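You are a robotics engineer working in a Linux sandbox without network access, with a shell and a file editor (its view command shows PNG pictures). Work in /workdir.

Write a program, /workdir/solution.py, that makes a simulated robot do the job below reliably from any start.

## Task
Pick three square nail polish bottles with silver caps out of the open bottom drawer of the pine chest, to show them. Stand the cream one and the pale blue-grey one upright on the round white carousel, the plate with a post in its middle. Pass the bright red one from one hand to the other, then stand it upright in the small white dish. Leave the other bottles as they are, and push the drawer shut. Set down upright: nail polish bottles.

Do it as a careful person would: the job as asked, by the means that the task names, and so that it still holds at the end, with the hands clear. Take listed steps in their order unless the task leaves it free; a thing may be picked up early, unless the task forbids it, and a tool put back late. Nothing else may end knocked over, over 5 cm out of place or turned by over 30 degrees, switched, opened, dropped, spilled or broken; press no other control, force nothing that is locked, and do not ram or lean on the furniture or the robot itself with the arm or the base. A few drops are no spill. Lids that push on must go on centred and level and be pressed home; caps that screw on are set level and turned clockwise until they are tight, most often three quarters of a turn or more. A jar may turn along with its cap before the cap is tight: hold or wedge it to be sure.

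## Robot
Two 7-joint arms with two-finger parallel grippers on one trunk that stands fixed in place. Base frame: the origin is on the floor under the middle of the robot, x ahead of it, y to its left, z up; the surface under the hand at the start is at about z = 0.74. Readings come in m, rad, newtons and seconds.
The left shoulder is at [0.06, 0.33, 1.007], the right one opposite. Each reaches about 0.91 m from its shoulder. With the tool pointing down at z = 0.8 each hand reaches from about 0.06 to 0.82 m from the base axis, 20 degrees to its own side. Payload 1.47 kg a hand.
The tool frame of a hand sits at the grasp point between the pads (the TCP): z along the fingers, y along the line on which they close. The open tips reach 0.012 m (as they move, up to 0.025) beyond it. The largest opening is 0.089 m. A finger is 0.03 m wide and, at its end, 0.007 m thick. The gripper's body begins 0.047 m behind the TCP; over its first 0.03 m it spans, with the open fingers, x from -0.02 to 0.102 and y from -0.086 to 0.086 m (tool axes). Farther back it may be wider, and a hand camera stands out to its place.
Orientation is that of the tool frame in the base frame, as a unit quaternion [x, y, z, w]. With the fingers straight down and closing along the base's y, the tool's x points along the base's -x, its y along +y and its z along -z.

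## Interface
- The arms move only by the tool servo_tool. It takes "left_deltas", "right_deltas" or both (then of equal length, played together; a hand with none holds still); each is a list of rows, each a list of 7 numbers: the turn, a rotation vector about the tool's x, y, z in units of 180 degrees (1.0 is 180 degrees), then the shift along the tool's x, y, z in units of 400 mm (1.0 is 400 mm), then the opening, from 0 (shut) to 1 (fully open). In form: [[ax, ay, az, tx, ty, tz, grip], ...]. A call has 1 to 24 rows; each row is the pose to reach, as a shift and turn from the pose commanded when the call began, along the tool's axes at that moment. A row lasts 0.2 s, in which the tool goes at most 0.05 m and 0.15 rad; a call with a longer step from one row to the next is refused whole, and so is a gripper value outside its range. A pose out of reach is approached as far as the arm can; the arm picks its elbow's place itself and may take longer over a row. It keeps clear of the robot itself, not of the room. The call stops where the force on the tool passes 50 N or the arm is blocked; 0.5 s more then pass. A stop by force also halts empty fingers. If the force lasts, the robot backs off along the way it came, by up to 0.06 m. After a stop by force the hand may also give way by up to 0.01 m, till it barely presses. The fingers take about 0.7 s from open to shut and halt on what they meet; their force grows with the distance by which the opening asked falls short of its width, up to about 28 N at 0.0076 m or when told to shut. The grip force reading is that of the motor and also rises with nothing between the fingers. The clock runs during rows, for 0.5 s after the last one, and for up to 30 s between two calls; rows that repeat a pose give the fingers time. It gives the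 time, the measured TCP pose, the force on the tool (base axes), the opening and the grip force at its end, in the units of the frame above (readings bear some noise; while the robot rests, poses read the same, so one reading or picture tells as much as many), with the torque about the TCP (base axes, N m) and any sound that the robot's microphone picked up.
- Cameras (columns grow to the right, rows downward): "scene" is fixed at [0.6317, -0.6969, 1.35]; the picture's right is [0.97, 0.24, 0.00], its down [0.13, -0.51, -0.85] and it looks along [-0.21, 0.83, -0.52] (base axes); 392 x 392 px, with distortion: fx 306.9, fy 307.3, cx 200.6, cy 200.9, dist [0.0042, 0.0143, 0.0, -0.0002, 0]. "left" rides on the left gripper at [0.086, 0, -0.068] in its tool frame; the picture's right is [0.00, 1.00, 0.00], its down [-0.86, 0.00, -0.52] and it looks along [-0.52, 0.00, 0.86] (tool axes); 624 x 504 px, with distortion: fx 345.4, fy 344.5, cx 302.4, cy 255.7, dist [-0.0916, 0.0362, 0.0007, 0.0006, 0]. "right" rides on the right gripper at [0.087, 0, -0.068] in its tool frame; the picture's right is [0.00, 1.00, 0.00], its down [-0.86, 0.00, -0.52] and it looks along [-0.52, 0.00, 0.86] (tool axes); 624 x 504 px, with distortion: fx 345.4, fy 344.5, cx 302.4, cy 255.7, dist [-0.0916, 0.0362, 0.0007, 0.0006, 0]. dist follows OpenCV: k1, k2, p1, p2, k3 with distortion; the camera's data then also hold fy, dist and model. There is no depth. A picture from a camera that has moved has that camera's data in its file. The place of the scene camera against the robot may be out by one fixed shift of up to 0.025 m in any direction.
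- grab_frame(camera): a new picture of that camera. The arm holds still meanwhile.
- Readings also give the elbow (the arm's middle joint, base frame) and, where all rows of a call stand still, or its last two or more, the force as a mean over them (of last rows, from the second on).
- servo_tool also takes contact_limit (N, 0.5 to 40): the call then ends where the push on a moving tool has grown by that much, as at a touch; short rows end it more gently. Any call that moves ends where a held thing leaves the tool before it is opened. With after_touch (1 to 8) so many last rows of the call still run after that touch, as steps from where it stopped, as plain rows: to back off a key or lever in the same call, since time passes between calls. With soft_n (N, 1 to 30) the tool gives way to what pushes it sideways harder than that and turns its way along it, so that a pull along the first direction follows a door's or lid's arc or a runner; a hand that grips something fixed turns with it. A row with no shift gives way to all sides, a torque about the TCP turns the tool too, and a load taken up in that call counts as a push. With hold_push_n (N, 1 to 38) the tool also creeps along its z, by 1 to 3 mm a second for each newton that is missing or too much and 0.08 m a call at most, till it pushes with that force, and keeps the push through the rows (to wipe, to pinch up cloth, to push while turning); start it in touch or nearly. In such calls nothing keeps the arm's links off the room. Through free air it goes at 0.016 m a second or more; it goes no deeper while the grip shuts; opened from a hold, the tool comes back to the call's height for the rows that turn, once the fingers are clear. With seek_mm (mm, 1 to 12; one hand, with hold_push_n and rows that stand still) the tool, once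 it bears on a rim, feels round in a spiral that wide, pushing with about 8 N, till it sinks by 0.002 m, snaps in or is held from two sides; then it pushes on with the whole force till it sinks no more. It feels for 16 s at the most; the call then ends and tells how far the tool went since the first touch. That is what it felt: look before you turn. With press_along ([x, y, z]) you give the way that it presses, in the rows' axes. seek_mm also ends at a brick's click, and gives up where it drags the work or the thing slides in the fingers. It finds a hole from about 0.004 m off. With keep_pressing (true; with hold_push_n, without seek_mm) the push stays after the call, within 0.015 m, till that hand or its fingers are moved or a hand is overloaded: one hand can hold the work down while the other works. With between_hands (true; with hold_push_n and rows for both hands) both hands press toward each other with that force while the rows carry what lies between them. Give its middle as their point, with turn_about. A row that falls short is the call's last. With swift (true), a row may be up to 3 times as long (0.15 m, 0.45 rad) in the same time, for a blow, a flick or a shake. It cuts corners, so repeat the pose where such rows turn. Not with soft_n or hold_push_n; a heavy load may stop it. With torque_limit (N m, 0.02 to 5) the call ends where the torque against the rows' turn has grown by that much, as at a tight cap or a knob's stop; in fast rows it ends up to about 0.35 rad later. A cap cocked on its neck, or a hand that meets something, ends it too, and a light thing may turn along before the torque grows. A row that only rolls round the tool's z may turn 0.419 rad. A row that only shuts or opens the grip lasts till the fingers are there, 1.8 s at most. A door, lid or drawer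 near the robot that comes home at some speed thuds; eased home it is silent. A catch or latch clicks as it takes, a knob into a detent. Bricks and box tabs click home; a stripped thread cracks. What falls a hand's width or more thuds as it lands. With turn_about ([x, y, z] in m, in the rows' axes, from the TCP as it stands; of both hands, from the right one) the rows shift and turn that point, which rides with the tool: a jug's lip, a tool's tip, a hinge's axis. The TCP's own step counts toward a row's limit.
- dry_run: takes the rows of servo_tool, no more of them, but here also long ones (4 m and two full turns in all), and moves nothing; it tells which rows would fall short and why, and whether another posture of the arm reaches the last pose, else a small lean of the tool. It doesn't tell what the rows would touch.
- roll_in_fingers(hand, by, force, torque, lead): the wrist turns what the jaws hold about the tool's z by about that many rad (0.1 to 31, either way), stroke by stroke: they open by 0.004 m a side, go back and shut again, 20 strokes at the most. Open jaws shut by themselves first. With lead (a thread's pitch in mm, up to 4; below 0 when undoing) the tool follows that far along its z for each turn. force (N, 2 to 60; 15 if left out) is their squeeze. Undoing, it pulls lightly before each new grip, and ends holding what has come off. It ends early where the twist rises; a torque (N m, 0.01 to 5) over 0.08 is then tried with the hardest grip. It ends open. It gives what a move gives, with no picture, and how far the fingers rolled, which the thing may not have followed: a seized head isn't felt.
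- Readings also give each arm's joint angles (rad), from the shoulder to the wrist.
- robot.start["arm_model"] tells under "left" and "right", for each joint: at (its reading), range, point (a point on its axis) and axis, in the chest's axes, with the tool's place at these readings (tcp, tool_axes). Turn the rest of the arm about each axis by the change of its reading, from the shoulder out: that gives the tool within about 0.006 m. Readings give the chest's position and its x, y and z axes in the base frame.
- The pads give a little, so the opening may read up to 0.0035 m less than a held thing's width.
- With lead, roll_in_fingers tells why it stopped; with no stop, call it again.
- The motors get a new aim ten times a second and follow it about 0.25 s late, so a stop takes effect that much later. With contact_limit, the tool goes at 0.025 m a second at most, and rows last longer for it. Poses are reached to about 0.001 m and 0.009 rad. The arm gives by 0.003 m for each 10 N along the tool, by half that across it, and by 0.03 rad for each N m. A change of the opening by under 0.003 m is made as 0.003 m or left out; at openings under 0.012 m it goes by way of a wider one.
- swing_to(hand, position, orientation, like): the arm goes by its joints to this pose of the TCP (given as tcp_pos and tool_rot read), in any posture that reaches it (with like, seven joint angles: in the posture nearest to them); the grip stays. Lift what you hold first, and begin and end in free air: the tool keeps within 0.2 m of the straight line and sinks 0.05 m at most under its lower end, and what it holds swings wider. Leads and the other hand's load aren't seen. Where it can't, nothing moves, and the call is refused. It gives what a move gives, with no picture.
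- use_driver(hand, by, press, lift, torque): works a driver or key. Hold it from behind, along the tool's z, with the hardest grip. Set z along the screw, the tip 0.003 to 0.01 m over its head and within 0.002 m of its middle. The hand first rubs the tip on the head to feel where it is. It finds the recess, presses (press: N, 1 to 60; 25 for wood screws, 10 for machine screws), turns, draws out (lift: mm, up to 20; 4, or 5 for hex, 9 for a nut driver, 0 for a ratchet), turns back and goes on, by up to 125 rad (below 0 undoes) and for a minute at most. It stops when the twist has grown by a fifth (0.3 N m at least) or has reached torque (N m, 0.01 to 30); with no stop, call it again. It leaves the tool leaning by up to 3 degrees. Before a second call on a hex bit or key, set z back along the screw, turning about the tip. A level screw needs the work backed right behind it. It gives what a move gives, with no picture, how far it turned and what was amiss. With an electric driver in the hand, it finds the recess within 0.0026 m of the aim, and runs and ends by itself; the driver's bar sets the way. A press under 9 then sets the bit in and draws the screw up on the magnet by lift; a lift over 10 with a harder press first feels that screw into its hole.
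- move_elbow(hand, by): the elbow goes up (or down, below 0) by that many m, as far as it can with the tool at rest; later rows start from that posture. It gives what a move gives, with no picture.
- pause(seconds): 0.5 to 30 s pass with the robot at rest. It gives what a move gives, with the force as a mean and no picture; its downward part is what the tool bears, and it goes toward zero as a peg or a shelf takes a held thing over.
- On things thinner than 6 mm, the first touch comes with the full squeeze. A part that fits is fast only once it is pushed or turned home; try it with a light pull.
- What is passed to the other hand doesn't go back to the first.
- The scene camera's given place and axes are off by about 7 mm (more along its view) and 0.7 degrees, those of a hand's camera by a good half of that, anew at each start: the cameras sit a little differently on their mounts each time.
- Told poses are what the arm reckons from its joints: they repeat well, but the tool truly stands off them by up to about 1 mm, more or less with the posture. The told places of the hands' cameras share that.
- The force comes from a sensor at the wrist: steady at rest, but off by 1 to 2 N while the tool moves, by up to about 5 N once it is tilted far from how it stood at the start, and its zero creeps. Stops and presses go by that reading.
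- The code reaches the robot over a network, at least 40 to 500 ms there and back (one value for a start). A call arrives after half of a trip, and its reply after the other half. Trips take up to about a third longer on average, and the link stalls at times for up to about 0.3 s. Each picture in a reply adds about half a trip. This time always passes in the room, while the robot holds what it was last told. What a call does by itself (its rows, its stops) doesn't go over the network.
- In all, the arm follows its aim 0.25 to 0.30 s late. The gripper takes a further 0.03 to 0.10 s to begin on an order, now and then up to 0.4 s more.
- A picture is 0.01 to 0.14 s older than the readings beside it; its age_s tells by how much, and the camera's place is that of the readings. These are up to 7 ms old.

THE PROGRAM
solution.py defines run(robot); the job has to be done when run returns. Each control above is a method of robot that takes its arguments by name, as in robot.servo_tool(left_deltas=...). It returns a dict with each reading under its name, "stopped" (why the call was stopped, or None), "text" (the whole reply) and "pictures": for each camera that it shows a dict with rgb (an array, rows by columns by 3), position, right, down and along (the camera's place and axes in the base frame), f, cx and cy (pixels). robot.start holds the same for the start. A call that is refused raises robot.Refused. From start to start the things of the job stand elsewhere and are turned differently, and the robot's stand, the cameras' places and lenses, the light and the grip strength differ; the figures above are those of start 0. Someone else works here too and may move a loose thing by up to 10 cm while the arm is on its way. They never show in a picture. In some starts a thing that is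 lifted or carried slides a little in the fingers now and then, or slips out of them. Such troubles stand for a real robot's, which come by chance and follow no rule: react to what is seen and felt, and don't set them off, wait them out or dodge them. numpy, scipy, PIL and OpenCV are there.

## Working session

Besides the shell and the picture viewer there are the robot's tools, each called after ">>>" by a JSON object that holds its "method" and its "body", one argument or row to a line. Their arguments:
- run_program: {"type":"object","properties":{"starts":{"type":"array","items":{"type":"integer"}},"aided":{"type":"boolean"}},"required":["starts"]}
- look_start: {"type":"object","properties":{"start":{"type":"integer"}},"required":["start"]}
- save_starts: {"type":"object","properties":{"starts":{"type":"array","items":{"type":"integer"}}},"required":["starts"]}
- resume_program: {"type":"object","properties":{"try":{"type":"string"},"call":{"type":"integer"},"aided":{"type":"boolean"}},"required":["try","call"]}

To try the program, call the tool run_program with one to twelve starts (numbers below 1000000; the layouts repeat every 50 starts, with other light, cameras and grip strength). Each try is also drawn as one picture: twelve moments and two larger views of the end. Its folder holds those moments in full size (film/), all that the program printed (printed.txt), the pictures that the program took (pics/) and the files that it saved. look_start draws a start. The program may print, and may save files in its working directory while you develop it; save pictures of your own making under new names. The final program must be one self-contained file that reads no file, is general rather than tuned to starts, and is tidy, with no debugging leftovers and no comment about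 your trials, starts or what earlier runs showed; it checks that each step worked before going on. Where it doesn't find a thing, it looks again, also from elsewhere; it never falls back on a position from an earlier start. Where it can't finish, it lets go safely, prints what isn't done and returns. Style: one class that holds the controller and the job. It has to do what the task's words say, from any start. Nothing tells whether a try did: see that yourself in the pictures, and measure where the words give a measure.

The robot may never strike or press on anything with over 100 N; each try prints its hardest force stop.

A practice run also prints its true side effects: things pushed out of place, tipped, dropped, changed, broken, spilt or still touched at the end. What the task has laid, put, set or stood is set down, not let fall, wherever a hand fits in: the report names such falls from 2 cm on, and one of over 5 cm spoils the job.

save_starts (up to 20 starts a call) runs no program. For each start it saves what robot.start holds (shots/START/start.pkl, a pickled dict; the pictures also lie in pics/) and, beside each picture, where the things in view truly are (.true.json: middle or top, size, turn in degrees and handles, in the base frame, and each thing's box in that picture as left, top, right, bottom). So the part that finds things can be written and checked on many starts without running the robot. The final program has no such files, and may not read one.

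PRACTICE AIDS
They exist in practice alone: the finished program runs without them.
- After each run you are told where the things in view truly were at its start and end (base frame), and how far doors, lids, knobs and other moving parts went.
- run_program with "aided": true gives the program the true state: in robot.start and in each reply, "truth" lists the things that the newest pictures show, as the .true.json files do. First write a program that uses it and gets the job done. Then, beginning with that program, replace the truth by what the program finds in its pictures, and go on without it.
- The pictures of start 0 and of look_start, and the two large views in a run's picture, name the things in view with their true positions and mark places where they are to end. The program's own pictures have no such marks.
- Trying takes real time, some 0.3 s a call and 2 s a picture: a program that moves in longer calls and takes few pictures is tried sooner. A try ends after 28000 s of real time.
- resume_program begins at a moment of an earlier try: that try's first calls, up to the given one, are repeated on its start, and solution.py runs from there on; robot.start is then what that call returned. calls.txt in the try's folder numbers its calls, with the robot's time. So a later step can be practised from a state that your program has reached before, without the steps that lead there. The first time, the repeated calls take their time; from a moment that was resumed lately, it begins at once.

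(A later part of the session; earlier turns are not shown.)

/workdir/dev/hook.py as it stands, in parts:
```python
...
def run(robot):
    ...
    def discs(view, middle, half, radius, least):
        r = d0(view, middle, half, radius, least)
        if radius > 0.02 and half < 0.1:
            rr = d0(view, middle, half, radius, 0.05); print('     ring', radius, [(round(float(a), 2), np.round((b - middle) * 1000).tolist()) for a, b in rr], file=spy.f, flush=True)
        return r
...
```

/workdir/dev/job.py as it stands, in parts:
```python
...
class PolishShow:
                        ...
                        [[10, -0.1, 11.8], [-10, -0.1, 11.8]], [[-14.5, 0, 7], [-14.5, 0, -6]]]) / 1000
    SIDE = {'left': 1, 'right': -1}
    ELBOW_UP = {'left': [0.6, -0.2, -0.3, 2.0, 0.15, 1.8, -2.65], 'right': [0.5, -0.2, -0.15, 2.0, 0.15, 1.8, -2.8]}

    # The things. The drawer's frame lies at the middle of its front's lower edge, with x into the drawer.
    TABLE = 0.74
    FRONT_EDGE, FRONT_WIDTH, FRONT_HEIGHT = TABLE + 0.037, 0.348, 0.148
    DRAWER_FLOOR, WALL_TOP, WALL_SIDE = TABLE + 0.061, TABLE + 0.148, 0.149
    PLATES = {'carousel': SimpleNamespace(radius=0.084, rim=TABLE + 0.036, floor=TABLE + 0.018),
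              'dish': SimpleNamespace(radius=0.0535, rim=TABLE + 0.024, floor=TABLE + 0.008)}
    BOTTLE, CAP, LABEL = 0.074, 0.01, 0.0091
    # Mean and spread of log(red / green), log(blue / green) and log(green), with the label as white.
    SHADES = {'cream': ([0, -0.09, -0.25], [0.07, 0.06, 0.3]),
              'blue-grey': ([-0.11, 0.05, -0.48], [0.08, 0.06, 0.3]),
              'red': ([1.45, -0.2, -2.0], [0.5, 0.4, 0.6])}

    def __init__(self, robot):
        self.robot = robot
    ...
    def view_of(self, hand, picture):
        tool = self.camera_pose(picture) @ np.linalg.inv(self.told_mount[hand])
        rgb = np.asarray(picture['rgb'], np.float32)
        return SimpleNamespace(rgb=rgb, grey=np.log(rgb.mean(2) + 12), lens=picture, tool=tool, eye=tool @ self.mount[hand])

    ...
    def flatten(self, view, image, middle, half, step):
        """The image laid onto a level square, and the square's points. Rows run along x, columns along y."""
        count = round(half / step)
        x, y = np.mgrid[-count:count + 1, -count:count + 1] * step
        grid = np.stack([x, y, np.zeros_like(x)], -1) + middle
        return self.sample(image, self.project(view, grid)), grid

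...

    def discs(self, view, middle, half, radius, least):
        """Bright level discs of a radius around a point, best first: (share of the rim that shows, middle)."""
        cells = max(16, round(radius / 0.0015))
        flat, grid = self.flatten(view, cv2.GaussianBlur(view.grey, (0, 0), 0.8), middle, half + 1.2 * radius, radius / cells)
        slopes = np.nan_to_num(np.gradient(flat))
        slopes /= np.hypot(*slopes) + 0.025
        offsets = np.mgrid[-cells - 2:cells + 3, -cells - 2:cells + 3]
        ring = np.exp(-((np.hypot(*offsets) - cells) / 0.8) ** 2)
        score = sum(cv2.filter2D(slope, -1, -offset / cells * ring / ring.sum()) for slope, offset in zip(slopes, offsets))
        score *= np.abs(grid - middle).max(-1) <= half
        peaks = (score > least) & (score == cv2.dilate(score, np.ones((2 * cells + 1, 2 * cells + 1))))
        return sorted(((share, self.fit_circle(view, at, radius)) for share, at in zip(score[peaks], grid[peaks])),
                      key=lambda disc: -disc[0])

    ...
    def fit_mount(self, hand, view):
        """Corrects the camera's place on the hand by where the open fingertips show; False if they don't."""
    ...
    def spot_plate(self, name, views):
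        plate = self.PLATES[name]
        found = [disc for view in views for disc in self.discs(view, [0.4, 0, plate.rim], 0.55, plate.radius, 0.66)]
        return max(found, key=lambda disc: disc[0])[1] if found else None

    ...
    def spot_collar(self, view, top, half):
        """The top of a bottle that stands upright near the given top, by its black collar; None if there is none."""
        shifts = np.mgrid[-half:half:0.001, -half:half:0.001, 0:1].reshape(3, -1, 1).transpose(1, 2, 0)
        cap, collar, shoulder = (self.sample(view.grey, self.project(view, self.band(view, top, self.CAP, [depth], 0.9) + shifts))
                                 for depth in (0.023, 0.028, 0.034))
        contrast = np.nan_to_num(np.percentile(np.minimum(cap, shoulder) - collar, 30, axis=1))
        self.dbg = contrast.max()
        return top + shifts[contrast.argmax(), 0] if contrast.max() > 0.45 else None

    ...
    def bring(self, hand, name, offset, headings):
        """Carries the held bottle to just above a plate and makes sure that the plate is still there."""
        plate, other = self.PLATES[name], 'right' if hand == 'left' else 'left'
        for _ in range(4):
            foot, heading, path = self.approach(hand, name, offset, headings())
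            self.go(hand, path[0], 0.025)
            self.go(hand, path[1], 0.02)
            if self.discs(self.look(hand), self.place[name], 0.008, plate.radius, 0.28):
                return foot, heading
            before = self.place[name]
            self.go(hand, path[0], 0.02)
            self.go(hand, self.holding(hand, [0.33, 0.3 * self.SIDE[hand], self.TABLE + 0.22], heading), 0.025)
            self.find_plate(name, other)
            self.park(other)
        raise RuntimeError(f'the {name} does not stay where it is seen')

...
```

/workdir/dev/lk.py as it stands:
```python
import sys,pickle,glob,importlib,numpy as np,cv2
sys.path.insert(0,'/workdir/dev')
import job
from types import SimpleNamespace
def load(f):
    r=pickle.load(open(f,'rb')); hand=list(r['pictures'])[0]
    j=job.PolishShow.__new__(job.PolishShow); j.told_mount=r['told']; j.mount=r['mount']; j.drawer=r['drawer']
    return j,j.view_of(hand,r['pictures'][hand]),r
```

View /tmp/m1.png

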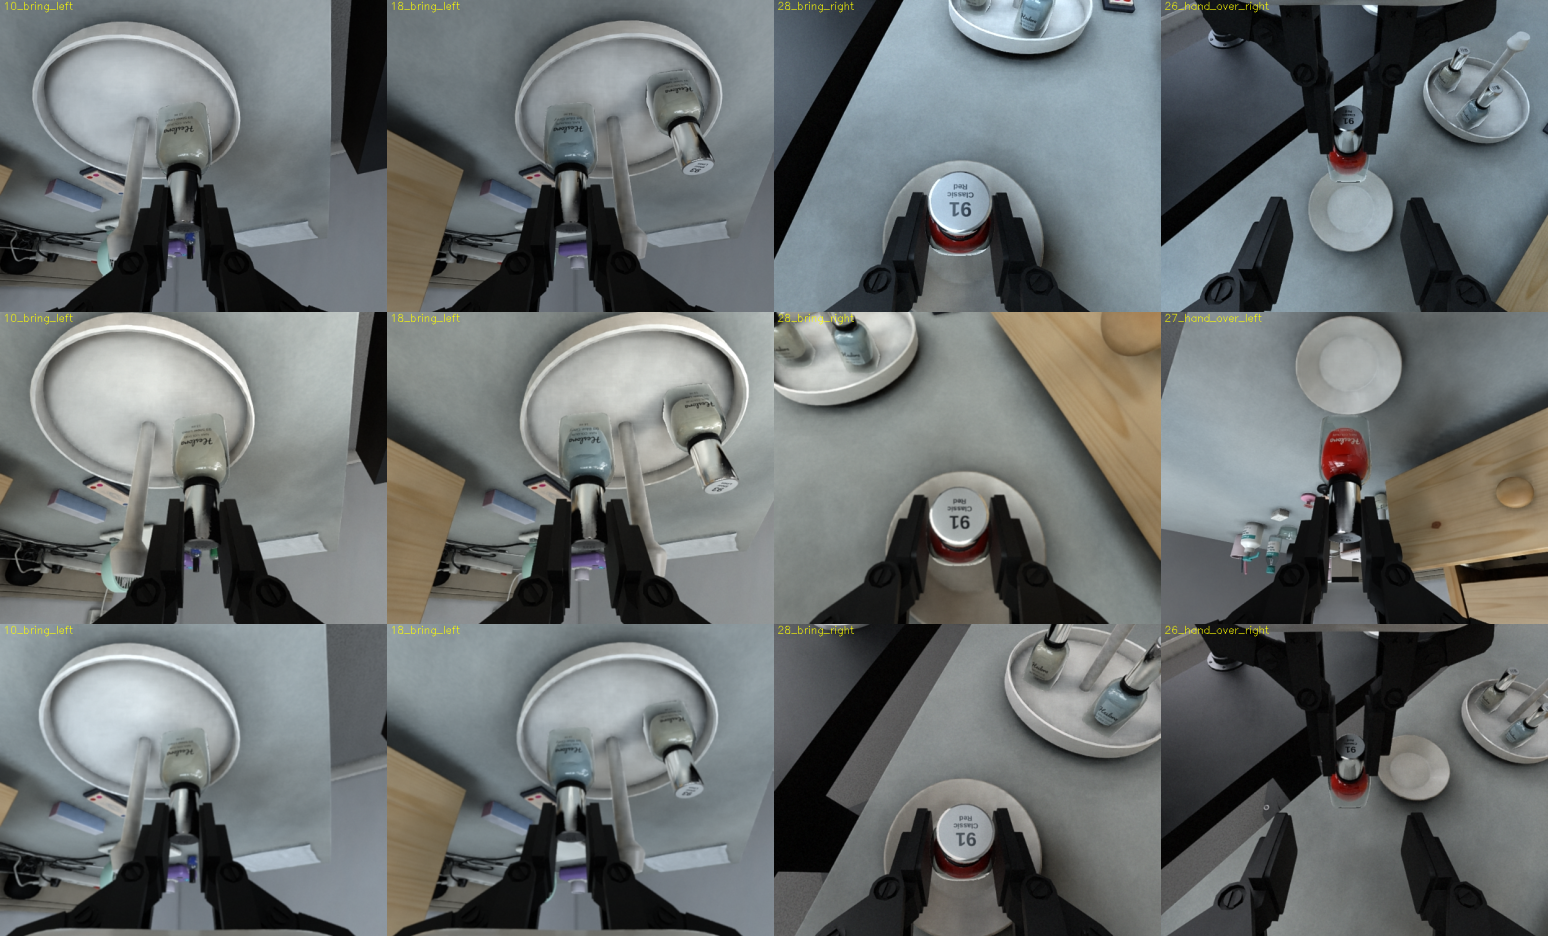

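```bash
cd /workdir/dev; cat > t2.py <<'E'
from lk import *
np.set_printoptions(precision=2,suppress=True,linewidth=220)
def score(j,view,middle,half,radius,wall,wi):
    cells = max(16, round(radius / 0.0015))
    flat, grid = j.flatten(view, cv2.GaussianBlur(view.grey, (0, 0), 0.8), middle, half + 1.2 * radius, radius / cells)
    slopes = np.nan_to_num(np.gradient(flat)); slopes /= np.hypot(*slopes) + 0.025
    offsets = np.mgrid[-cells - 2:cells + 3, -cells - 2:cells + 3]
    ring = np.exp(-((np.hypot(*offsets) - cells) / 0.8) ** 2)
    k=ring-wi*np.exp(-((np.hypot(*offsets) - cells*(1-wall/radius)) / 0.8) ** 2)
    sc = sum(cv2.filter2D(slope, -1, -offset / cells * k / ring.sum()) for slope, offset in zip(slopes, offsets))
    d=np.linalg.norm((grid-middle)[...,:2],axis=-1)
    # for each wrong hypothesis (moved >= 2 cm), the best score within 8 mm
    return sc[d<0.008].max(), sc[(d>0.014)&(d<half)].max(), (grid[d<0.008][sc[d<0.008].argmax()]-middle)[:2]*1000
R={}
for f in sorted(glob.glob('../runs/01*/look*bring_left*')+glob.glob('../runs/009*/look*bring_left*')):
    j,v,r=load(f)
    c=[t for t in pickle.load(open(f.rsplit('/',1)[0]+'/start.pkl','rb'))['truth'] if t['name']=='bottom drawer'][0]['centre']
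    mid=np.array([c[0]-0.333,c[1]+0.198,0.776])
    for wall,wi in ((0,0),(0.003,1),(0.004,1),(0.005,1),(0.006,1)):
        a,b,o=score(j,v,mid,0.11,0.084,wall,wi); R.setdefault((wall,wi),[]).append((a,b,*o))
for k,v in R.items():
    v=np.array(v); print(k,'true',v[:,0].min().round(2),v[:,0].mean().round(2),'false',v[:,1].max().round(2),v[:,1].mean().round(2),'off',v[:,2:].mean(0),v[:,2:].std(0))
E
python3 t2.py
```

```text
(0, 0) true 0.29 0.4 false 0.25 0.21 off [-3.   -2.63] [2.41 1.42]
(0.003, 1) true 0.3 0.46 false 0.17 0.14 off [-3.86 -2.52] [2.82 1.66]
(0.004, 1) true 0.34 0.62 false 0.21 0.16 off [-3.32 -2.68] [2.24 1.41]
(0.005, 1) true 0.53 0.8 false 0.24 0.18 off [-3.21 -3.86] [1.87 1.41]
(0.006, 1) true 0.62 0.82 false 0.27 0.19 off [-3.38 -4.39] [1.86 1.6 ]
```

```bash
cd /workdir/dev; cat > t3.py <<'E'
exec(open('t2.py').read().split('R={}')[0])
R={}
for f in sorted(glob.glob('../runs/01*/look*bring_right*')+glob.glob('../runs/009*/look*bring_right*')):
    j,v,r=load(f)
    c=[t for t in pickle.load(open(f.rsplit('/',1)[0]+'/start.pkl','rb'))['truth'] if t['name']=='trinket dish'][0]['centre']
    a,b,o=score(j,v,np.r_[c[:2],0.764],0.11,0.0535,0,0); print(round(a,2),round(b,2),o,end=' | ')
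print()
for f in sorted(glob.glob('../runs/01*/look*wake_left*')):
    j,v,r=load(f); 
    j.fit_mount('left',v); v=j.view_of('left',v.lens)
    c=[t for t in pickle.load(open(f.rsplit('/',1)[0]+'/start.pkl','rb'))['truth'] if t['name']=='bottom drawer'][0]['centre']
    mid=np.array([c[0]-0.333,c[1]+0.198,0.776])
    print([np.round(score(j,v,mid,0.4,0.084,w,wi)[:2],2) for w,wi in ((0,0),(0.0055,1))],score(j,v,mid,0.4,0.084,0.0055,1)[2])
E
python3 t3.py
```

```text
0.44 0.27 [-1.49  1.49] | 0.53 0.23 [-1.49  1.49] | 0.42 0.17 [-1.49  0.  ] | 0.47 0.29 [-1.49  1.49] | 0.48 0.23 [1.49 0.  ] | 0.53 0.22 [0.   1.49] | 0.45 0.19 [-1.49  1.49] | 0.43 0.24 [0. 0.] | 0.44 0.28 [-1.49 -1.49] | 0.4 0.18 [-1.49  1.49] | 0.43 0.25 [-1.49  0.  ] | 0.5 0.23 [-1.49  2.97] | 0.41 0.26 [0.   1.49] | 0.44 0.26 [-1.49  0.  ] | 
[array([0.88, 0.27], dtype=float32), array([1.46, 0.22], dtype=float32)] [-6.   1.5]
[array([0.76, 0.24], dtype=float32), array([1.25, 0.2 ], dtype=float32)] [-1.5  0. ]
[array([0.82, 0.21], dtype=float32), array([1.34, 0.25], dtype=float32)] [-3.  -1.5]
[array([0.8 , 0.23], dtype=float32), array([1.34, 0.23], dtype=float32)] [-1.5 -4.5]
[array([0.79, 0.3 ], dtype=float32), array([1.3 , 0.21], dtype=float32)] [-1.5 -1.5]
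[array([0.81, 0.27], dtype=float32), array([1.36, 0.22], dtype=float32)] [-3.  0.]
[array([0.83, 0.27], dtype=float32), array([1.39, 0.21], dtype=float32)] [-3.  -1.5]
[array([0.86, 0.29], dtype=float32), array([1.44, 0.25], dtype=float32)] [-3. -3.]
[array([0.83, 0.23], dtype=float32), array([1.33, 0.19], dtype=float32)] [-3.  0.]
[array([0.83, 0.23], dtype=float32), array([1.39, 0.22], dtype=float32)] [-3.  -1.5]
[array([0.85, 0.23], dtype=float32), array([1.46, 0.19], dtype=float32)] [-3.   1.5]
[array([0.83, 0.23], dtype=float32), array([1.4 , 0.22], dtype=float32)] [-1.5  0. ]
```

```bash
cd /workdir/dev; python3 - <<'E'
s=open('job.py').read()
def rep(a,b,n=1):
    global s
    assert s.count(a)==n,(a,s.count(a)); s=s.replace(a,b)
rep('''    def discs(self, view, middle, half, radius, least):
        """Bright level discs of a radius around a point, best first: (share of the rim that shows, middle)."""''',
'''    def discs(self, view, middle, half, radius, least, wall=0):
        """Bright level discs around a point, or rings with a wall that thick, best first: (clearness, middle)."""''')
rep('''        ring = np.exp(-((np.hypot(*offsets) - cells) / 0.8) ** 2)
        score = sum(cv2.filter2D(slope, -1, -offset / cells * ring / ring.sum()) for slope, offset in zip(slopes, offsets))
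''','''        outer, inner = (np.exp(-((np.hypot(*offsets) - cells * share) / 0.8) ** 2) for share in (1, 1 - wall / radius))
        ring = (outer - inner if wall else outer) / outer.sum()
        score = sum(cv2.filter2D(slope, -1, -offset / cells * ring) for slope, offset in zip(slopes, offsets))
''')
rep("SimpleNamespace(radius=0.084, rim","SimpleNamespace(radius=0.084, wall=0.0055, rim")
rep("SimpleNamespace(radius=0.0535, rim","SimpleNamespace(radius=0.0535, wall=0, rim")
rep("0.55, plate.radius, 0.66)]","0.55, plate.radius, 0.66, plate.wall)]")
rep("0.008, plate.radius, 0.28):","0.009, plate.radius, 0.33, plate.wall):")
rep("            before = self.place[name]\n","")
rep("        self.dbg = contrast.max()\n","")
open('job.py','w').write(s)
h=open('hook.py').read()
h=h.replace("radius, least):\n        r = d0(view, middle, half, radius, least)","radius, least, wall=0):\n        r = d0(view, middle, half, radius, least, wall)").replace("radius, 0.05);","radius, 0.05, wall);")
open('hook.py','w').write(h)
E
cat job.py hook.py > ../solution.py; python3 -c "import ast;ast.parse(open('../solution.py').read())"; rm -rf ../runs/00[2-7]_*
```

```text
(no output)
```

>>> {"method": "run_program", "body": {
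  "starts": [8,58,108,61,111,17,67,117,50,51,52,53],
  "aided": true
}}

```text
start 8: the program ran to its end; ended at 218 s after 119 calls; force stops 0; side effects: none; picture: runs/011_start8/film.png
truly, at the start (base frame, m): nail polish bottle middle [0.716, 0.124, 0.827], turned -78.0 degrees; polish carousel top [0.36, 0.2, 0.758], turned -90.0 degrees; nail polish bottle middle [0.752, 0.116, 0.828], turned -84.0 degrees; nail polish bottle middle [0.739, 0.075, 0.828], turned -90.0 degrees; trinket dish middle [0.305, -0.364, 0.752], turned 123.0 degrees; bottom drawer middle [0.693, 0.002, 0.831], slid to 0.253 (shut 0.0, open 0.27); brush cap middle [0.575, 0.094, 0.84], turned -94.0 degrees; brush cap middle [0.602, 0.125, 0.84], turned -94.0 degrees; brush cap middle [0.573, 0.061, 0.84], turned -94.0 degrees; brush cap middle [0.567, -0.029, 0.84], turned -94.0 degrees; brush cap middle [0.57, 0.015, 0.84], turned -94.0 degrees; brush cap middle [0.598, 0.035, 0.84], turned -94.0 degrees; brush cap middle [0.595, -0.112, 0.836], turned -60.0 degrees; nail polish bottle middle [0.602, 0.125, 0.827], turned -94.0 degrees; carousel plate middle [0.36, 0.2, 0.767], turned to -0.0 degrees (shut 0.0, open 360.0); nail polish bottle middle [0.573, 0.061, 0.827], turned -94.0 degrees
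truly, at the end (base frame, m): nail polish bottle middle [0.312, 0.191, 0.784], turned -17.0 degrees; nail polish bottle middle [0.379, 0.153, 0.785], turned -24.0 degrees; nail polish bottle middle [0.307, -0.365, 0.774], turned 139.0 degrees; trinket dish middle [0.305, -0.364, 0.752], turned 123.0 degrees; bottom drawer middle [0.946, 0.002, 0.831], slid to 0.0 (shut 0.0, open 0.27); brush cap middle [0.312, 0.191, 0.8], turned -17.0 degrees; brush cap middle [0.379, 0.153, 0.801], turned -24.0 degrees; brush cap middle [0.307, -0.365, 0.791], turned 139.0 degrees; carousel plate middle [0.36, 0.2, 0.767], turned to 0.7 degrees (shut 0.0, open 360.0); practice nail middle [0.51, -0.25, 0.753], turned -90.0 degrees; swatch plate middle [0.5, 0.29, 0.745], turned -90.0 degrees; practice nail middle [0.51, -0.31, 0.753], turned -90.0 degrees; practice nail middle [0.51, -0.37, 0.753], turned -90.0 degrees; brush cap middle [0.62, -0.245, 0.78], turned -90.0 degrees; buffing block middle [0.58, 0.29, 0.752], turned -86.0 degrees; top coat bottle middle [0.62, -0.245, 0.765], turned -90.0 degrees
truly, parts that move: bottom drawer slides from 0 (shut) to 270 (open) mm: 253 at the start, -0 to 253 on the way, 0 at the end; carousel plate turns from 0 (shut) to 360 (open) degrees: -0 at the start, -0 to 0.7 on the way, 0.7 at the end; remover pump head slides from 0 (shut) to 12 (open) mm: -0 at the start, -0 to -0 on the way, -0 at the end

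start 58: the program ran to its end; ended at 195 s after 119 calls; force stops 0; side effects: none; picture: runs/011_start58/film.png
truly, at the start (base frame, m): nail polish bottle middle [0.716, 0.124, 0.827], turned -78.0 degrees; polish carousel top [0.36, 0.2, 0.758], turned -90.0 degrees; nail polish bottle middle [0.752, 0.116, 0.828], turned -84.0 degrees; nail polish bottle middle [0.739, 0.075, 0.828], turned -90.0 degrees; trinket dish middle [0.305, -0.364, 0.752], turned 123.0 degrees; bottom drawer middle [0.693, 0.002, 0.831], slid to 0.253 (shut 0.0, open 0.27); brush cap middle [0.595, -0.021, 0.84], turned -94.0 degrees; brush cap middle [0.631, -0.069, 0.833], turned -120.0 degrees; brush cap middle [0.596, 0.007, 0.84], turned -94.0 degrees; brush cap middle [0.639, -0.044, 0.833], turned -50.0 degrees; nail polish bottle middle [0.595, -0.021, 0.826], turned -94.0 degrees; brush cap middle [0.657, -0.063, 0.833], turned -90.0 degrees; brush cap middle [0.62, -0.245, 0.78], turned -90.0 degrees; practice nail middle [0.51, -0.25, 0.753], turned -90.0 degrees; brush cap middle [0.642, -0.016, 0.843], turned -98.0 degrees; brush cap middle [0.676, -0.094, 0.834], turned -90.0 degrees
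truly, at the end (base frame, m): nail polish bottle middle [0.309, 0.188, 0.784], turned -18.0 degrees; polish carousel top [0.36, 0.2, 0.758], turned -89.0 degrees; nail polish bottle middle [0.377, 0.152, 0.785], turned -24.0 degrees; nail polish bottle middle [0.307, -0.361, 0.774], turned 140.0 degrees; trinket dish middle [0.305, -0.364, 0.752], turned 123.0 degrees; bottom drawer middle [0.946, 0.002, 0.831], slid to -0.0 (shut 0.0, open 0.27); brush cap middle [0.309, 0.188, 0.8], turned -18.0 degrees; brush cap middle [0.377, 0.152, 0.801], turned -24.0 degrees; brush cap middle [0.307, -0.361, 0.791], turned 140.0 degrees; carousel plate middle [0.36, 0.2, 0.767], turned to 0.5 degrees (shut 0.0, open 360.0); swatch plate middle [0.5, 0.29, 0.745], turned -90.0 degrees; practice nail middle [0.51, -0.25, 0.753], turned -90.0 degrees; practice nail middle [0.51, -0.31, 0.753], turned -90.0 degrees; practice nail middle [0.51, -0.37, 0.753], turned -90.0 degrees; brush cap middle [0.62, -0.245, 0.78], turned -90.0 degrees; buffing block middle [0.58, 0.29, 0.752], turned -86.0 degrees
truly, parts that move: bottom drawer slides from 0 (shut) to 270 (open) mm: 253 at the start, -0 to 253 on the way, -0 at the end; carousel plate turns from 0 (shut) to 360 (open) degrees: -0 at the start, -0 to 0.5 on the way, 0.5 at the end; remover pump head slides from 0 (shut) to 12 (open) mm: -0 at the start, -0 to -0 on the way, -0 at the end

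start 108: the program ran to its end; ended at 254 s after 141 calls; force stops 0; side effects: none; picture: runs/011_start108/film.png
truly, at the start (base frame, m): nail polish bottle middle [0.716, 0.124, 0.827], turned -78.0 degrees; polish carousel top [0.36, 0.2, 0.758], turned -90.0 degrees; nail polish bottle middle [0.752, 0.116, 0.828], turned -84.0 degrees; nail polish bottle middle [0.739, 0.075, 0.828], turned -90.0 degrees; trinket dish middle [0.305, -0.364, 0.752], turned 123.0 degrees; bottom drawer middle [0.693, 0.002, 0.831], slid to 0.253 (shut 0.0, open 0.27); carousel plate middle [0.36, 0.2, 0.767], turned to -0.0 degrees (shut 0.0, open 360.0); brush cap middle [0.575, 0.094, 0.84], turned -94.0 degrees; brush cap middle [0.567, -0.029, 0.84], turned -94.0 degrees; brush cap middle [0.573, 0.061, 0.84], turned -94.0 degrees; brush cap middle [0.595, -0.112, 0.836], turned -60.0 degrees; brush cap middle [0.602, 0.125, 0.84], turned -94.0 degrees; brush cap middle [0.57, 0.015, 0.84], turned -94.0 degrees; brush cap middle [0.595, -0.021, 0.84], turned -94.0 degrees; nail polish bottle middle [0.575, 0.094, 0.827], turned -94.0 degrees; nail polish bottle middle [0.567, -0.029, 0.826], turned -94.0 degrees
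truly, at the end (base frame, m): nail polish bottle middle [0.312, 0.189, 0.784], turned -19.0 degrees; polish carousel top [0.36, 0.2, 0.758], turned -90.0 degrees; nail polish bottle middle [0.377, 0.152, 0.785], turned -24.0 degrees; nail polish bottle middle [0.305, -0.362, 0.774], turned 140.0 degrees; trinket dish middle [0.305, -0.364, 0.752], turned 123.0 degrees; bottom drawer middle [0.946, 0.002, 0.831], slid to 0.0 (shut 0.0, open 0.27); brush cap middle [0.312, 0.189, 0.8], turned -19.0 degrees; brush cap middle [0.377, 0.152, 0.801], turned -24.0 degrees; brush cap middle [0.305, -0.362, 0.791], turned 140.0 degrees; carousel plate middle [0.36, 0.2, 0.767], turned to 0.0 degrees (shut 0.0, open 360.0); swatch plate middle [0.5, 0.29, 0.745], turned -90.0 degrees; practice nail middle [0.51, -0.25, 0.753], turned -90.0 degrees; practice nail middle [0.51, -0.31, 0.753], turned -90.0 degrees; practice nail middle [0.51, -0.37, 0.753], turned -90.0 degrees; brush cap middle [0.62, -0.245, 0.78], turned -90.0 degrees; buffing block middle [0.58, 0.29, 0.752], turned -86.0 degrees
truly, parts that move: bottom drawer slides from 0 (shut) to 270 (open) mm: 253 at the start, -0 to 253 on the way, 0 at the end; carousel plate turns from 0 (shut) to 360 (open) degrees: -0 at the start, -0 to -0 on the way, 0 at the end; remover pump head slides from 0 (shut) to 12 (open) mm: -0 at the start, -0 to -0 on the way, -0 at the end
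stand the cream bottle on the carousel: the bottle slipped out of the left hand

start 61: the program ran to its end; ended at 201 s after 118 calls; force stops 0; side effects: none; picture: runs/011_start61/film.png
truly, at the start (base frame, m): nail polish bottle middle [0.716, 0.174, 0.827], turned -78.0 degrees; polish carousel top [0.36, 0.25, 0.758], turned -90.0 degrees; nail polish bottle middle [0.752, 0.166, 0.828], turned -84.0 degrees; nail polish bottle middle [0.739, 0.125, 0.828], turned -90.0 degrees; trinket dish middle [0.338, 0.041, 0.752], turned -147.0 degrees; bottom drawer middle [0.693, 0.052, 0.831], slid to 0.253 (shut 0.0, open 0.27); brush cap middle [0.567, 0.021, 0.84], turned -94.0 degrees; brush cap middle [0.595, -0.062, 0.836], turned -60.0 degrees; carousel plate middle [0.36, 0.25, 0.767], turned to -0.0 degrees (shut 0.0, open 360.0); brush cap middle [0.595, 0.029, 0.84], turned -94.0 degrees; brush cap middle [0.57, 0.065, 0.84], turned -94.0 degrees; brush cap middle [0.575, 0.144, 0.84], turned -94.0 degrees; brush cap middle [0.596, 0.057, 0.84], turned -94.0 degrees; brush cap middle [0.631, -0.019, 0.833], turned -120.0 degrees; brush cap middle [0.602, 0.175, 0.84], turned -94.0 degrees; nail polish bottle middle [0.567, 0.021, 0.826], turned -94.0 degrees
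truly, at the end (base frame, m): nail polish bottle middle [0.312, 0.244, 0.784], turned -18.0 degrees; polish carousel top [0.36, 0.25, 0.758], turned -89.0 degrees; nail polish bottle middle [0.377, 0.205, 0.785], turned -24.0 degrees; nail polish bottle middle [0.34, 0.044, 0.774], turned -161.0 degrees; trinket dish middle [0.338, 0.041, 0.752], turned -147.0 degrees; bottom drawer middle [0.946, 0.052, 0.831], slid to -0.0 (shut 0.0, open 0.27); brush cap middle [0.312, 0.244, 0.8], turned -18.0 degrees; brush cap middle [0.377, 0.205, 0.801], turned -24.0 degrees; carousel plate middle [0.36, 0.25, 0.767], turned to 0.6 degrees (shut 0.0, open 360.0); brush cap middle [0.34, 0.044, 0.791], turned -161.0 degrees; practice nail middle [0.51, -0.26, 0.753], turned -90.0 degrees; practice nail middle [0.51, -0.2, 0.753], turned -90.0 degrees; practice nail middle [0.51, -0.32, 0.753], turned -90.0 degrees; swatch plate middle [0.5, 0.34, 0.745], turned -90.0 degrees; brush cap middle [0.62, -0.195, 0.78], turned -90.0 degrees; buffing block middle [0.58, 0.34, 0.752], turned -86.0 degrees
truly, parts that move: bottom drawer slides from 0 (shut) to 270 (open) mm: 253 at the start, -0 to 253 on the way, -0 at the end; carousel plate turns from 0 (shut) to 360 (open) degrees: -0 at the start, -0 to 0.6 on the way, 0.6 at the end

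start 111: the program ran to its end; ended at 205 s after 118 calls; force stops 0; side effects: none; picture: runs/011_start111/film.png
truly, at the start (base frame, m): nail polish bottle middle [0.716, 0.174, 0.827], turned -78.0 degrees; polish carousel top [0.36, 0.25, 0.758], turned -90.0 degrees; nail polish bottle middle [0.752, 0.166, 0.828], turned -84.0 degrees; nail polish bottle middle [0.739, 0.125, 0.828], turned -90.0 degrees; trinket dish middle [0.338, 0.041, 0.752], turned -147.0 degrees; bottom drawer middle [0.693, 0.052, 0.831], slid to 0.253 (shut 0.0, open 0.27); brush cap middle [0.575, 0.144, 0.84], turned -94.0 degrees; carousel plate middle [0.36, 0.25, 0.767], turned to -0.0 degrees (shut 0.0, open 360.0); brush cap middle [0.602, 0.175, 0.84], turned -94.0 degrees; brush cap middle [0.573, 0.111, 0.84], turned -94.0 degrees; brush cap middle [0.57, 0.065, 0.84], turned -94.0 degrees; nail polish bottle middle [0.602, 0.175, 0.827], turned -94.0 degrees; nail polish bottle middle [0.573, 0.111, 0.827], turned -94.0 degrees; brush cap middle [0.598, 0.085, 0.84], turned -94.0 degrees; brush cap middle [0.596, 0.057, 0.84], turned -94.0 degrees; card box middle [0.586, 0.098, 0.818], turned -93.0 degrees
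truly, at the end (base frame, m): nail polish bottle middle [0.311, 0.242, 0.784], turned -18.0 degrees; nail polish bottle middle [0.377, 0.205, 0.785], turned -24.0 degrees; nail polish bottle middle [0.336, 0.041, 0.774], turned -160.0 degrees; trinket dish middle [0.338, 0.041, 0.752], turned -147.0 degrees; bottom drawer middle [0.946, 0.052, 0.831], slid to 0.0 (shut 0.0, open 0.27); brush cap middle [0.311, 0.242, 0.8], turned -18.0 degrees; brush cap middle [0.377, 0.205, 0.801], turned -24.0 degrees; carousel plate middle [0.36, 0.25, 0.767], turned to 0.6 degrees (shut 0.0, open 360.0); brush cap middle [0.336, 0.041, 0.791], turned -160.0 degrees; practice nail middle [0.51, -0.26, 0.753], turned -90.0 degrees; practice nail middle [0.51, -0.2, 0.753], turned -90.0 degrees; practice nail middle [0.51, -0.32, 0.753], turned -90.0 degrees; swatch plate middle [0.5, 0.34, 0.745], turned -90.0 degrees; brush cap middle [0.62, -0.195, 0.78], turned -90.0 degrees; buffing block middle [0.58, 0.34, 0.752], turned -86.0 degrees; foam pad middle [0.51, -0.45, 0.75]
truly, parts that move: bottom drawer slides from 0 (shut) to 270 (open) mm: 253 at the start, -0 to 253 on the way, 0 at the end; carousel plate turns from 0 (shut) to 360 (open) degrees: -0 at the start, -0 to 0.8 on the way, 0.6 at the end

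start 17: the program ran to its end; ended at 206 s after 120 calls; force stops 0; side effects: none; picture: runs/011_start17/film.png
truly, at the start (base frame, m): nail polish bottle middle [0.716, 0.175, 0.827], turned -78.0 degrees; polish carousel top [0.36, 0.25, 0.758], turned -90.0 degrees; nail polish bottle middle [0.752, 0.167, 0.828], turned -84.0 degrees; nail polish bottle middle [0.739, 0.125, 0.828], turned -90.0 degrees; trinket dish middle [0.413, -0.116, 0.752], turned -179.0 degrees; bottom drawer middle [0.693, 0.053, 0.831], slid to 0.253 (shut 0.0, open 0.27); brush cap middle [0.567, 0.021, 0.84], turned -94.0 degrees; brush cap middle [0.595, -0.062, 0.836], turned -60.0 degrees; brush cap middle [0.57, 0.065, 0.84], turned -94.0 degrees; brush cap middle [0.595, 0.029, 0.84], turned -94.0 degrees; brush cap middle [0.575, 0.145, 0.84], turned -94.0 degrees; carousel plate middle [0.36, 0.25, 0.767], turned to -0.0 degrees (shut 0.0, open 360.0); nail polish bottle middle [0.567, 0.021, 0.826], turned -94.0 degrees; brush cap middle [0.602, 0.175, 0.84], turned -94.0 degrees; brush cap middle [0.596, 0.057, 0.84], turned -94.0 degrees; brush cap middle [0.573, 0.111, 0.84], turned -94.0 degrees
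truly, at the end (base frame, m): nail polish bottle middle [0.312, 0.239, 0.784], turned -17.0 degrees; nail polish bottle middle [0.378, 0.203, 0.785], turned -24.0 degrees; nail polish bottle middle [0.414, -0.118, 0.774], turned 170.0 degrees; trinket dish middle [0.413, -0.116, 0.752], turned -179.0 degrees; bottom drawer middle [0.946, 0.053, 0.831], slid to 0.0 (shut 0.0, open 0.27); brush cap middle [0.312, 0.239, 0.8], turned -17.0 degrees; brush cap middle [0.378, 0.203, 0.801], turned -24.0 degrees; carousel plate middle [0.36, 0.25, 0.767], turned to 0.9 degrees (shut 0.0, open 360.0); brush cap middle [0.414, -0.118, 0.791], turned 170.0 degrees; practice nail middle [0.51, -0.26, 0.753], turned -90.0 degrees; practice nail middle [0.51, -0.2, 0.753], turned -90.0 degrees; swatch plate middle [0.5, 0.34, 0.745], turned -90.0 degrees; practice nail middle [0.51, -0.32, 0.753], turned -90.0 degrees; brush cap middle [0.62, -0.195, 0.78], turned -90.0 degrees; buffing block middle [0.58, 0.34, 0.752], turned -86.0 degrees; foam pad middle [0.51, -0.45, 0.75]
truly, parts that move: bottom drawer slides from 0 (shut) to 270 (open) mm: 253 at the start, -0 to 253 on the way, 0 at the end; carousel plate turns from 0 (shut) to 360 (open) degrees: -0 at the start, -0 to 1 on the way, 0.9 at the end

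start 67: the program ran to its end; ended at 192 s after 118 calls; force stops 0; side effects: none; picture: runs/011_start67/film.png
truly, at the start (base frame, m): nail polish bottle middle [0.716, 0.175, 0.827], turned -78.0 degrees; polish carousel top [0.36, 0.25, 0.758], turned -90.0 degrees; nail polish bottle middle [0.752, 0.167, 0.828], turned -84.0 degrees; nail polish bottle middle [0.739, 0.125, 0.828], turned -90.0 degrees; trinket dish middle [0.413, -0.116, 0.752], turned -179.0 degrees; bottom drawer middle [0.693, 0.053, 0.831], slid to 0.253 (shut 0.0, open 0.27); brush cap middle [0.575, 0.145, 0.84], turned -94.0 degrees; brush cap middle [0.602, 0.175, 0.84], turned -94.0 degrees; brush cap middle [0.573, 0.111, 0.84], turned -94.0 degrees; carousel plate middle [0.36, 0.25, 0.767], turned to -0.0 degrees (shut 0.0, open 360.0); nail polish bottle middle [0.575, 0.145, 0.827], turned -94.0 degrees; brush cap middle [0.57, 0.065, 0.84], turned -94.0 degrees; brush cap middle [0.598, 0.085, 0.84], turned -94.0 degrees; nail polish bottle middle [0.602, 0.175, 0.827], turned -94.0 degrees; nail polish bottle middle [0.573, 0.111, 0.827], turned -94.0 degrees; brush cap middle [0.596, 0.057, 0.84], turned -94.0 degrees
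truly, at the end (base frame, m): nail polish bottle middle [0.308, 0.24, 0.784], turned -18.0 degrees; nail polish bottle middle [0.373, 0.203, 0.785], turned -24.0 degrees; nail polish bottle middle [0.413, -0.116, 0.774], turned 160.0 degrees; trinket dish middle [0.413, -0.116, 0.752], turned -179.0 degrees; bottom drawer middle [0.946, 0.053, 0.831], slid to 0.0 (shut 0.0, open 0.27); brush cap middle [0.308, 0.24, 0.8], turned -18.0 degrees; brush cap middle [0.373, 0.203, 0.801], turned -24.0 degrees; carousel plate middle [0.36, 0.25, 0.767], turned to 0.4 degrees (shut 0.0, open 360.0); brush cap middle [0.413, -0.116, 0.791], turned 160.0 degrees; practice nail middle [0.51, -0.26, 0.753], turned -90.0 degrees; practice nail middle [0.51, -0.2, 0.753], turned -90.0 degrees; swatch plate middle [0.5, 0.34, 0.745], turned -90.0 degrees; practice nail middle [0.51, -0.32, 0.753], turned -90.0 degrees; brush cap middle [0.62, -0.195, 0.78], turned -90.0 degrees; buffing block middle [0.58, 0.34, 0.752], turned -86.0 degrees; foam pad middle [0.51, -0.45, 0.75]
truly, parts that move: bottom drawer slides from 0 (shut) to 270 (open) mm: 253 at the start, -0 to 253 on the way, 0 at the end; carousel plate turns from 0 (shut) to 360 (open) degrees: -0 at the start, -0 to 0.4 on the way, 0.4 at the end

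start 117: the program ran to its end; ended at 193 s after 118 calls; force stops 0; side effects: none; picture: runs/011_start117/film.png
truly, at the start (base frame, m): nail polish bottle middle [0.716, 0.174, 0.827], turned -78.0 degrees; polish carousel top [0.36, 0.25, 0.758], turned -90.0 degrees; nail polish bottle middle [0.752, 0.166, 0.828], turned -84.0 degrees; nail polish bottle middle [0.739, 0.125, 0.828], turned -90.0 degrees; trinket dish middle [0.413, -0.116, 0.752], turned -179.0 degrees; bottom drawer middle [0.693, 0.052, 0.831], slid to 0.253 (shut 0.0, open 0.27); brush cap middle [0.595, -0.062, 0.836], turned -60.0 degrees; brush cap middle [0.567, 0.021, 0.84], turned -94.0 degrees; brush cap middle [0.595, 0.029, 0.84], turned -94.0 degrees; brush cap middle [0.57, 0.065, 0.84], turned -94.0 degrees; nail polish bottle middle [0.595, -0.062, 0.823], turned -60.0 degrees; nail polish bottle middle [0.567, 0.021, 0.826], turned -94.0 degrees; brush cap middle [0.596, 0.057, 0.84], turned -94.0 degrees; brush cap middle [0.631, -0.019, 0.833], turned -120.0 degrees; nail polish bottle middle [0.595, 0.029, 0.826], turned -94.0 degrees; carousel plate middle [0.36, 0.25, 0.767], turned to -0.0 degrees (shut 0.0, open 360.0)
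truly, at the end (base frame, m): nail polish bottle middle [0.313, 0.24, 0.784], turned -18.0 degrees; nail polish bottle middle [0.379, 0.203, 0.785], turned -24.0 degrees; nail polish bottle middle [0.411, -0.117, 0.774], turned 170.0 degrees; trinket dish middle [0.413, -0.116, 0.752], turned -179.0 degrees; bottom drawer middle [0.946, 0.052, 0.831], slid to 0.0 (shut 0.0, open 0.27); brush cap middle [0.313, 0.24, 0.8], turned -18.0 degrees; brush cap middle [0.379, 0.203, 0.801], turned -24.0 degrees; carousel plate middle [0.36, 0.25, 0.767], turned to 1.5 degrees (shut 0.0, open 360.0); brush cap middle [0.411, -0.117, 0.791], turned 170.0 degrees; practice nail middle [0.51, -0.26, 0.753], turned -90.0 degrees; practice nail middle [0.51, -0.2, 0.753], turned -90.0 degrees; swatch plate middle [0.5, 0.34, 0.745], turned -90.0 degrees; practice nail middle [0.51, -0.32, 0.753], turned -90.0 degrees; brush cap middle [0.62, -0.195, 0.78], turned -90.0 degrees; buffing block middle [0.58, 0.34, 0.752], turned -86.0 degrees; foam pad middle [0.51, -0.45, 0.75]
truly, parts that move: bottom drawer slides from 0 (shut) to 270 (open) mm: 253 at the start, -0 to 253 on the way, 0 at the end; carousel plate turns from 0 (shut) to 360 (open) degrees: -0 at the start, -0 to 1.5 on the way, 1.5 at the end

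start 50: the program ran to its end; ended at 220 s after 118 calls; force stops 0; side effects: none; picture: runs/011_start50/film.png
truly, at the start (base frame, m): nail polish bottle middle [0.766, 0.075, 0.827], turned -78.0 degrees; polish carousel top [0.41, 0.15, 0.758], turned -90.0 degrees; nail polish bottle middle [0.802, 0.067, 0.828], turned -84.0 degrees; nail polish bottle middle [0.789, 0.025, 0.828], turned -90.0 degrees; trinket dish middle [0.352, -0.157, 0.752], turned 10.0 degrees; bottom drawer middle [0.743, -0.047, 0.831], slid to 0.253 (shut 0.0, open 0.27); carousel plate middle [0.41, 0.15, 0.767], turned to -0.0 degrees (shut 0.0, open 360.0); brush cap middle [0.617, -0.079, 0.84], turned -94.0 degrees; brush cap middle [0.62, -0.035, 0.84], turned -94.0 degrees; brush cap middle [0.645, -0.071, 0.84], turned -94.0 degrees; brush cap middle [0.623, 0.011, 0.84], turned -94.0 degrees; brush cap middle [0.646, -0.043, 0.84], turned -94.0 degrees; brush cap middle [0.645, -0.162, 0.836], turned -60.0 degrees; nail polish bottle middle [0.617, -0.079, 0.826], turned -94.0 degrees; brush cap middle [0.648, -0.015, 0.84], turned -94.0 degrees; brush cap middle [0.625, 0.045, 0.84], turned -94.0 degrees
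truly, at the end (base frame, m): nail polish bottle middle [0.36, 0.143, 0.784], turned -18.0 degrees; polish carousel top [0.41, 0.15, 0.758], turned -89.0 degrees; nail polish bottle middle [0.426, 0.107, 0.785], turned -24.0 degrees; nail polish bottle middle [0.351, -0.157, 0.774], turned -180.0 degrees; trinket dish middle [0.352, -0.157, 0.752], turned 10.0 degrees; bottom drawer middle [0.996, -0.047, 0.831], slid to 0.0 (shut 0.0, open 0.27); brush cap middle [0.36, 0.143, 0.8], turned -18.0 degrees; brush cap middle [0.351, -0.157, 0.791], turned -180.0 degrees; brush cap middle [0.426, 0.107, 0.801], turned -24.0 degrees; carousel plate middle [0.41, 0.15, 0.767], turned to 1.1 degrees (shut 0.0, open 360.0); swatch plate middle [0.55, 0.24, 0.745], turned -90.0 degrees; practice nail middle [0.56, -0.3, 0.753], turned -90.0 degrees; practice nail middle [0.56, -0.36, 0.753], turned -90.0 degrees; practice nail middle [0.56, -0.42, 0.753], turned -90.0 degrees; buffing block middle [0.63, 0.24, 0.752], turned -86.0 degrees; brush cap middle [0.67, -0.295, 0.78], turned -90.0 degrees
truly, parts that move: bottom drawer slides from 0 (shut) to 270 (open) mm: 253 at the start, -0 to 253 on the way, 0 at the end; carousel plate turns from 0 (shut) to 360 (open) degrees: -0 at the start, -0 to 1.1 on the way, 1.1 at the end

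start 51: the program ran to its end; ended at 187 s after 118 calls; force stops 0; side effects: none; picture: runs/011_start51/film.png
truly, at the start (base frame, m): nail polish bottle middle [0.766, 0.174, 0.827], turned -78.0 degrees; polish carousel top [0.41, 0.25, 0.758], turned -90.0 degrees; nail polish bottle middle [0.802, 0.166, 0.828], turned -84.0 degrees; nail polish bottle middle [0.789, 0.125, 0.828], turned -90.0 degrees; trinket dish middle [0.344, 0.052, 0.752], turned -76.0 degrees; bottom drawer middle [0.743, 0.052, 0.831], slid to 0.253 (shut 0.0, open 0.27); brush cap middle [0.617, 0.021, 0.84], turned -94.0 degrees; brush cap middle [0.645, -0.062, 0.836], turned -60.0 degrees; brush cap middle [0.62, 0.065, 0.84], turned -94.0 degrees; brush cap middle [0.645, 0.029, 0.84], turned -94.0 degrees; carousel plate middle [0.41, 0.25, 0.767], turned to -0.0 degrees (shut 0.0, open 360.0); nail polish bottle middle [0.617, 0.021, 0.826], turned -94.0 degrees; brush cap middle [0.646, 0.057, 0.84], turned -94.0 degrees; brush cap middle [0.623, 0.111, 0.84], turned -94.0 degrees; brush cap middle [0.648, 0.085, 0.84], turned -94.0 degrees; nail polish bottle middle [0.645, -0.062, 0.823], turned -60.0 degrees
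truly, at the end (base frame, m): nail polish bottle middle [0.361, 0.24, 0.784], turned -17.0 degrees; polish carousel top [0.41, 0.25, 0.758], turned -89.0 degrees; nail polish bottle middle [0.428, 0.204, 0.785], turned -24.0 degrees; nail polish bottle middle [0.344, 0.052, 0.774], turned -160.0 degrees; trinket dish middle [0.344, 0.052, 0.752], turned -76.0 degrees; bottom drawer middle [0.996, 0.052, 0.831], slid to 0.0 (shut 0.0, open 0.27); brush cap middle [0.361, 0.24, 0.8], turned -17.0 degrees; brush cap middle [0.428, 0.204, 0.801], turned -24.0 degrees; carousel plate middle [0.41, 0.25, 0.767], turned to 1.2 degrees (shut 0.0, open 360.0); brush cap middle [0.344, 0.052, 0.791], turned -160.0 degrees; practice nail middle [0.56, -0.26, 0.753], turned -90.0 degrees; practice nail middle [0.56, -0.2, 0.753], turned -90.0 degrees; practice nail middle [0.56, -0.32, 0.753], turned -90.0 degrees; swatch plate middle [0.55, 0.34, 0.745], turned -90.0 degrees; brush cap middle [0.67, -0.195, 0.78], turned -90.0 degrees; foam pad middle [0.56, -0.45, 0.75]
truly, parts that move: bottom drawer slides from 0 (shut) to 270 (open) mm: 253 at the start, -0 to 253 on the way, 0 at the end; carousel plate turns from 0 (shut) to 360 (open) degrees: -0 at the start, -0 to 1.2 on the way, 1.2 at the end

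start 52: the program ran to its end; ended at 215 s after 136 calls; force stops 0; side effects: none; picture: runs/011_start52/film.png
truly, at the start (base frame, m): nail polish bottle middle [0.716, 0.124, 0.827], turned -78.0 degrees; polish carousel top [0.36, 0.2, 0.758], turned -90.0 degrees; nail polish bottle middle [0.752, 0.116, 0.828], turned -84.0 degrees; nail polish bottle middle [0.739, 0.075, 0.828], turned -90.0 degrees; trinket dish middle [0.335, 0.029, 0.752], turned 34.0 degrees; bottom drawer middle [0.693, 0.002, 0.831], slid to 0.253 (shut 0.0, open 0.27); brush cap middle [0.595, -0.112, 0.836], turned -60.0 degrees; brush cap middle [0.595, -0.021, 0.84], turned -94.0 degrees; brush cap middle [0.596, 0.007, 0.84], turned -94.0 degrees; brush cap middle [0.631, -0.069, 0.833], turned -120.0 degrees; brush cap middle [0.639, -0.044, 0.833], turned -50.0 degrees; brush cap middle [0.642, -0.016, 0.843], turned -98.0 degrees; brush cap middle [0.598, 0.035, 0.84], turned -94.0 degrees; brush cap middle [0.657, -0.063, 0.833], turned -90.0 degrees; brush cap middle [0.676, -0.094, 0.834], turned -90.0 degrees; nail polish bottle middle [0.639, -0.044, 0.822], turned -50.0 degrees
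truly, at the end (base frame, m): nail polish bottle middle [0.312, 0.191, 0.784], turned -17.0 degrees; polish carousel top [0.36, 0.2, 0.758], turned -89.0 degrees; nail polish bottle middle [0.378, 0.153, 0.785], turned -18.0 degrees; nail polish bottle middle [0.338, 0.027, 0.774], turned -160.0 degrees; trinket dish middle [0.335, 0.029, 0.752], turned 34.0 degrees; bottom drawer middle [0.946, 0.002, 0.831], slid to 0.0 (shut 0.0, open 0.27); brush cap middle [0.312, 0.191, 0.8], turned -17.0 degrees; brush cap middle [0.378, 0.153, 0.801], turned -18.0 degrees; carousel plate middle [0.36, 0.2, 0.767], turned to 1.2 degrees (shut 0.0, open 360.0); brush cap middle [0.338, 0.027, 0.791], turned -160.0 degrees; swatch plate middle [0.5, 0.29, 0.745], turned -90.0 degrees; practice nail middle [0.51, -0.25, 0.753], turned -90.0 degrees; practice nail middle [0.51, -0.31, 0.753], turned -90.0 degrees; practice nail middle [0.51, -0.37, 0.753], turned -90.0 degrees; brush cap middle [0.62, -0.245, 0.78], turned -90.0 degrees; buffing block middle [0.58, 0.29, 0.752], turned -86.0 degrees
truly, parts that move: bottom drawer slides from 0 (shut) to 270 (open) mm: 253 at the start, -0 to 253 on the way, 0 at the end; carousel plate turns from 0 (shut) to 360 (open) degrees: -0 at the start, -0 to 1.4 on the way, 1.2 at the end; middle drawer slides from 0 (shut) to 270 (open) mm: 0 at the start, 0 to 0 on the way, 0 at the end
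stand the blue-grey bottle on the carousel: the bottle slipped out of the left hand

start 53: the program ran to its end; ended at 197 s after 120 calls; force stops 0; side effects: none; picture: runs/011_start53/film.png
truly, at the start (base frame, m): nail polish bottle middle [0.716, 0.124, 0.827], turned -78.0 degrees; polish carousel top [0.36, 0.2, 0.758], turned -90.0 degrees; nail polish bottle middle [0.752, 0.116, 0.828], turned -84.0 degrees; nail polish bottle middle [0.739, 0.075, 0.828], turned -90.0 degrees; trinket dish middle [0.342, -0.075, 0.752], turned 175.0 degrees; bottom drawer middle [0.693, 0.002, 0.831], slid to 0.253 (shut 0.0, open 0.27); brush cap middle [0.595, -0.112, 0.836], turned -60.0 degrees; brush cap middle [0.595, -0.021, 0.84], turned -94.0 degrees; brush cap middle [0.596, 0.007, 0.84], turned -94.0 degrees; brush cap middle [0.631, -0.069, 0.833], turned -120.0 degrees; brush cap middle [0.598, 0.035, 0.84], turned -94.0 degrees; brush cap middle [0.642, -0.016, 0.843], turned -98.0 degrees; brush cap middle [0.639, -0.044, 0.833], turned -50.0 degrees; brush cap middle [0.657, -0.063, 0.833], turned -90.0 degrees; brush cap middle [0.676, -0.094, 0.834], turned -90.0 degrees; nail polish bottle middle [0.631, -0.069, 0.822], turned -120.0 degrees
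truly, at the end (base frame, m): nail polish bottle middle [0.311, 0.188, 0.784], turned -18.0 degrees; polish carousel top [0.36, 0.2, 0.758], turned -89.0 degrees; nail polish bottle middle [0.375, 0.149, 0.785], turned -24.0 degrees; nail polish bottle middle [0.34, -0.076, 0.774], turned -171.0 degrees; trinket dish middle [0.342, -0.075, 0.752], turned 175.0 degrees; bottom drawer middle [0.946, 0.002, 0.831], slid to 0.0 (shut 0.0, open 0.27); brush cap middle [0.375, 0.149, 0.801], turned -24.0 degrees; carousel plate middle [0.36, 0.2, 0.767], turned to 1.2 degrees (shut 0.0, open 360.0); brush cap middle [0.34, -0.076, 0.791], turned -171.0 degrees; practice nail middle [0.51, -0.25, 0.753], turned -90.0 degrees; swatch plate middle [0.5, 0.29, 0.745], turned -90.0 degrees; practice nail middle [0.51, -0.31, 0.753], turned -90.0 degrees; practice nail middle [0.51, -0.37, 0.753], turned -90.0 degrees; brush cap middle [0.62, -0.245, 0.78], turned -90.0 degrees; buffing block middle [0.58, 0.29, 0.752], turned -86.0 degrees; top coat bottle middle [0.62, -0.245, 0.765], turned -90.0 degrees
truly, parts that move: bottom drawer slides from 0 (shut) to 270 (open) mm: 253 at the start, -0 to 253 on the way, 0 at the end; carousel plate turns from 0 (shut) to 360 (open) degrees: -0 at the start, -0 to 1.2 on the way, 1.2 at the end; middle drawer slides from 0 (shut) to 270 (open) mm: 0 at the start, 0 to 0 on the way, 0 at the end
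```

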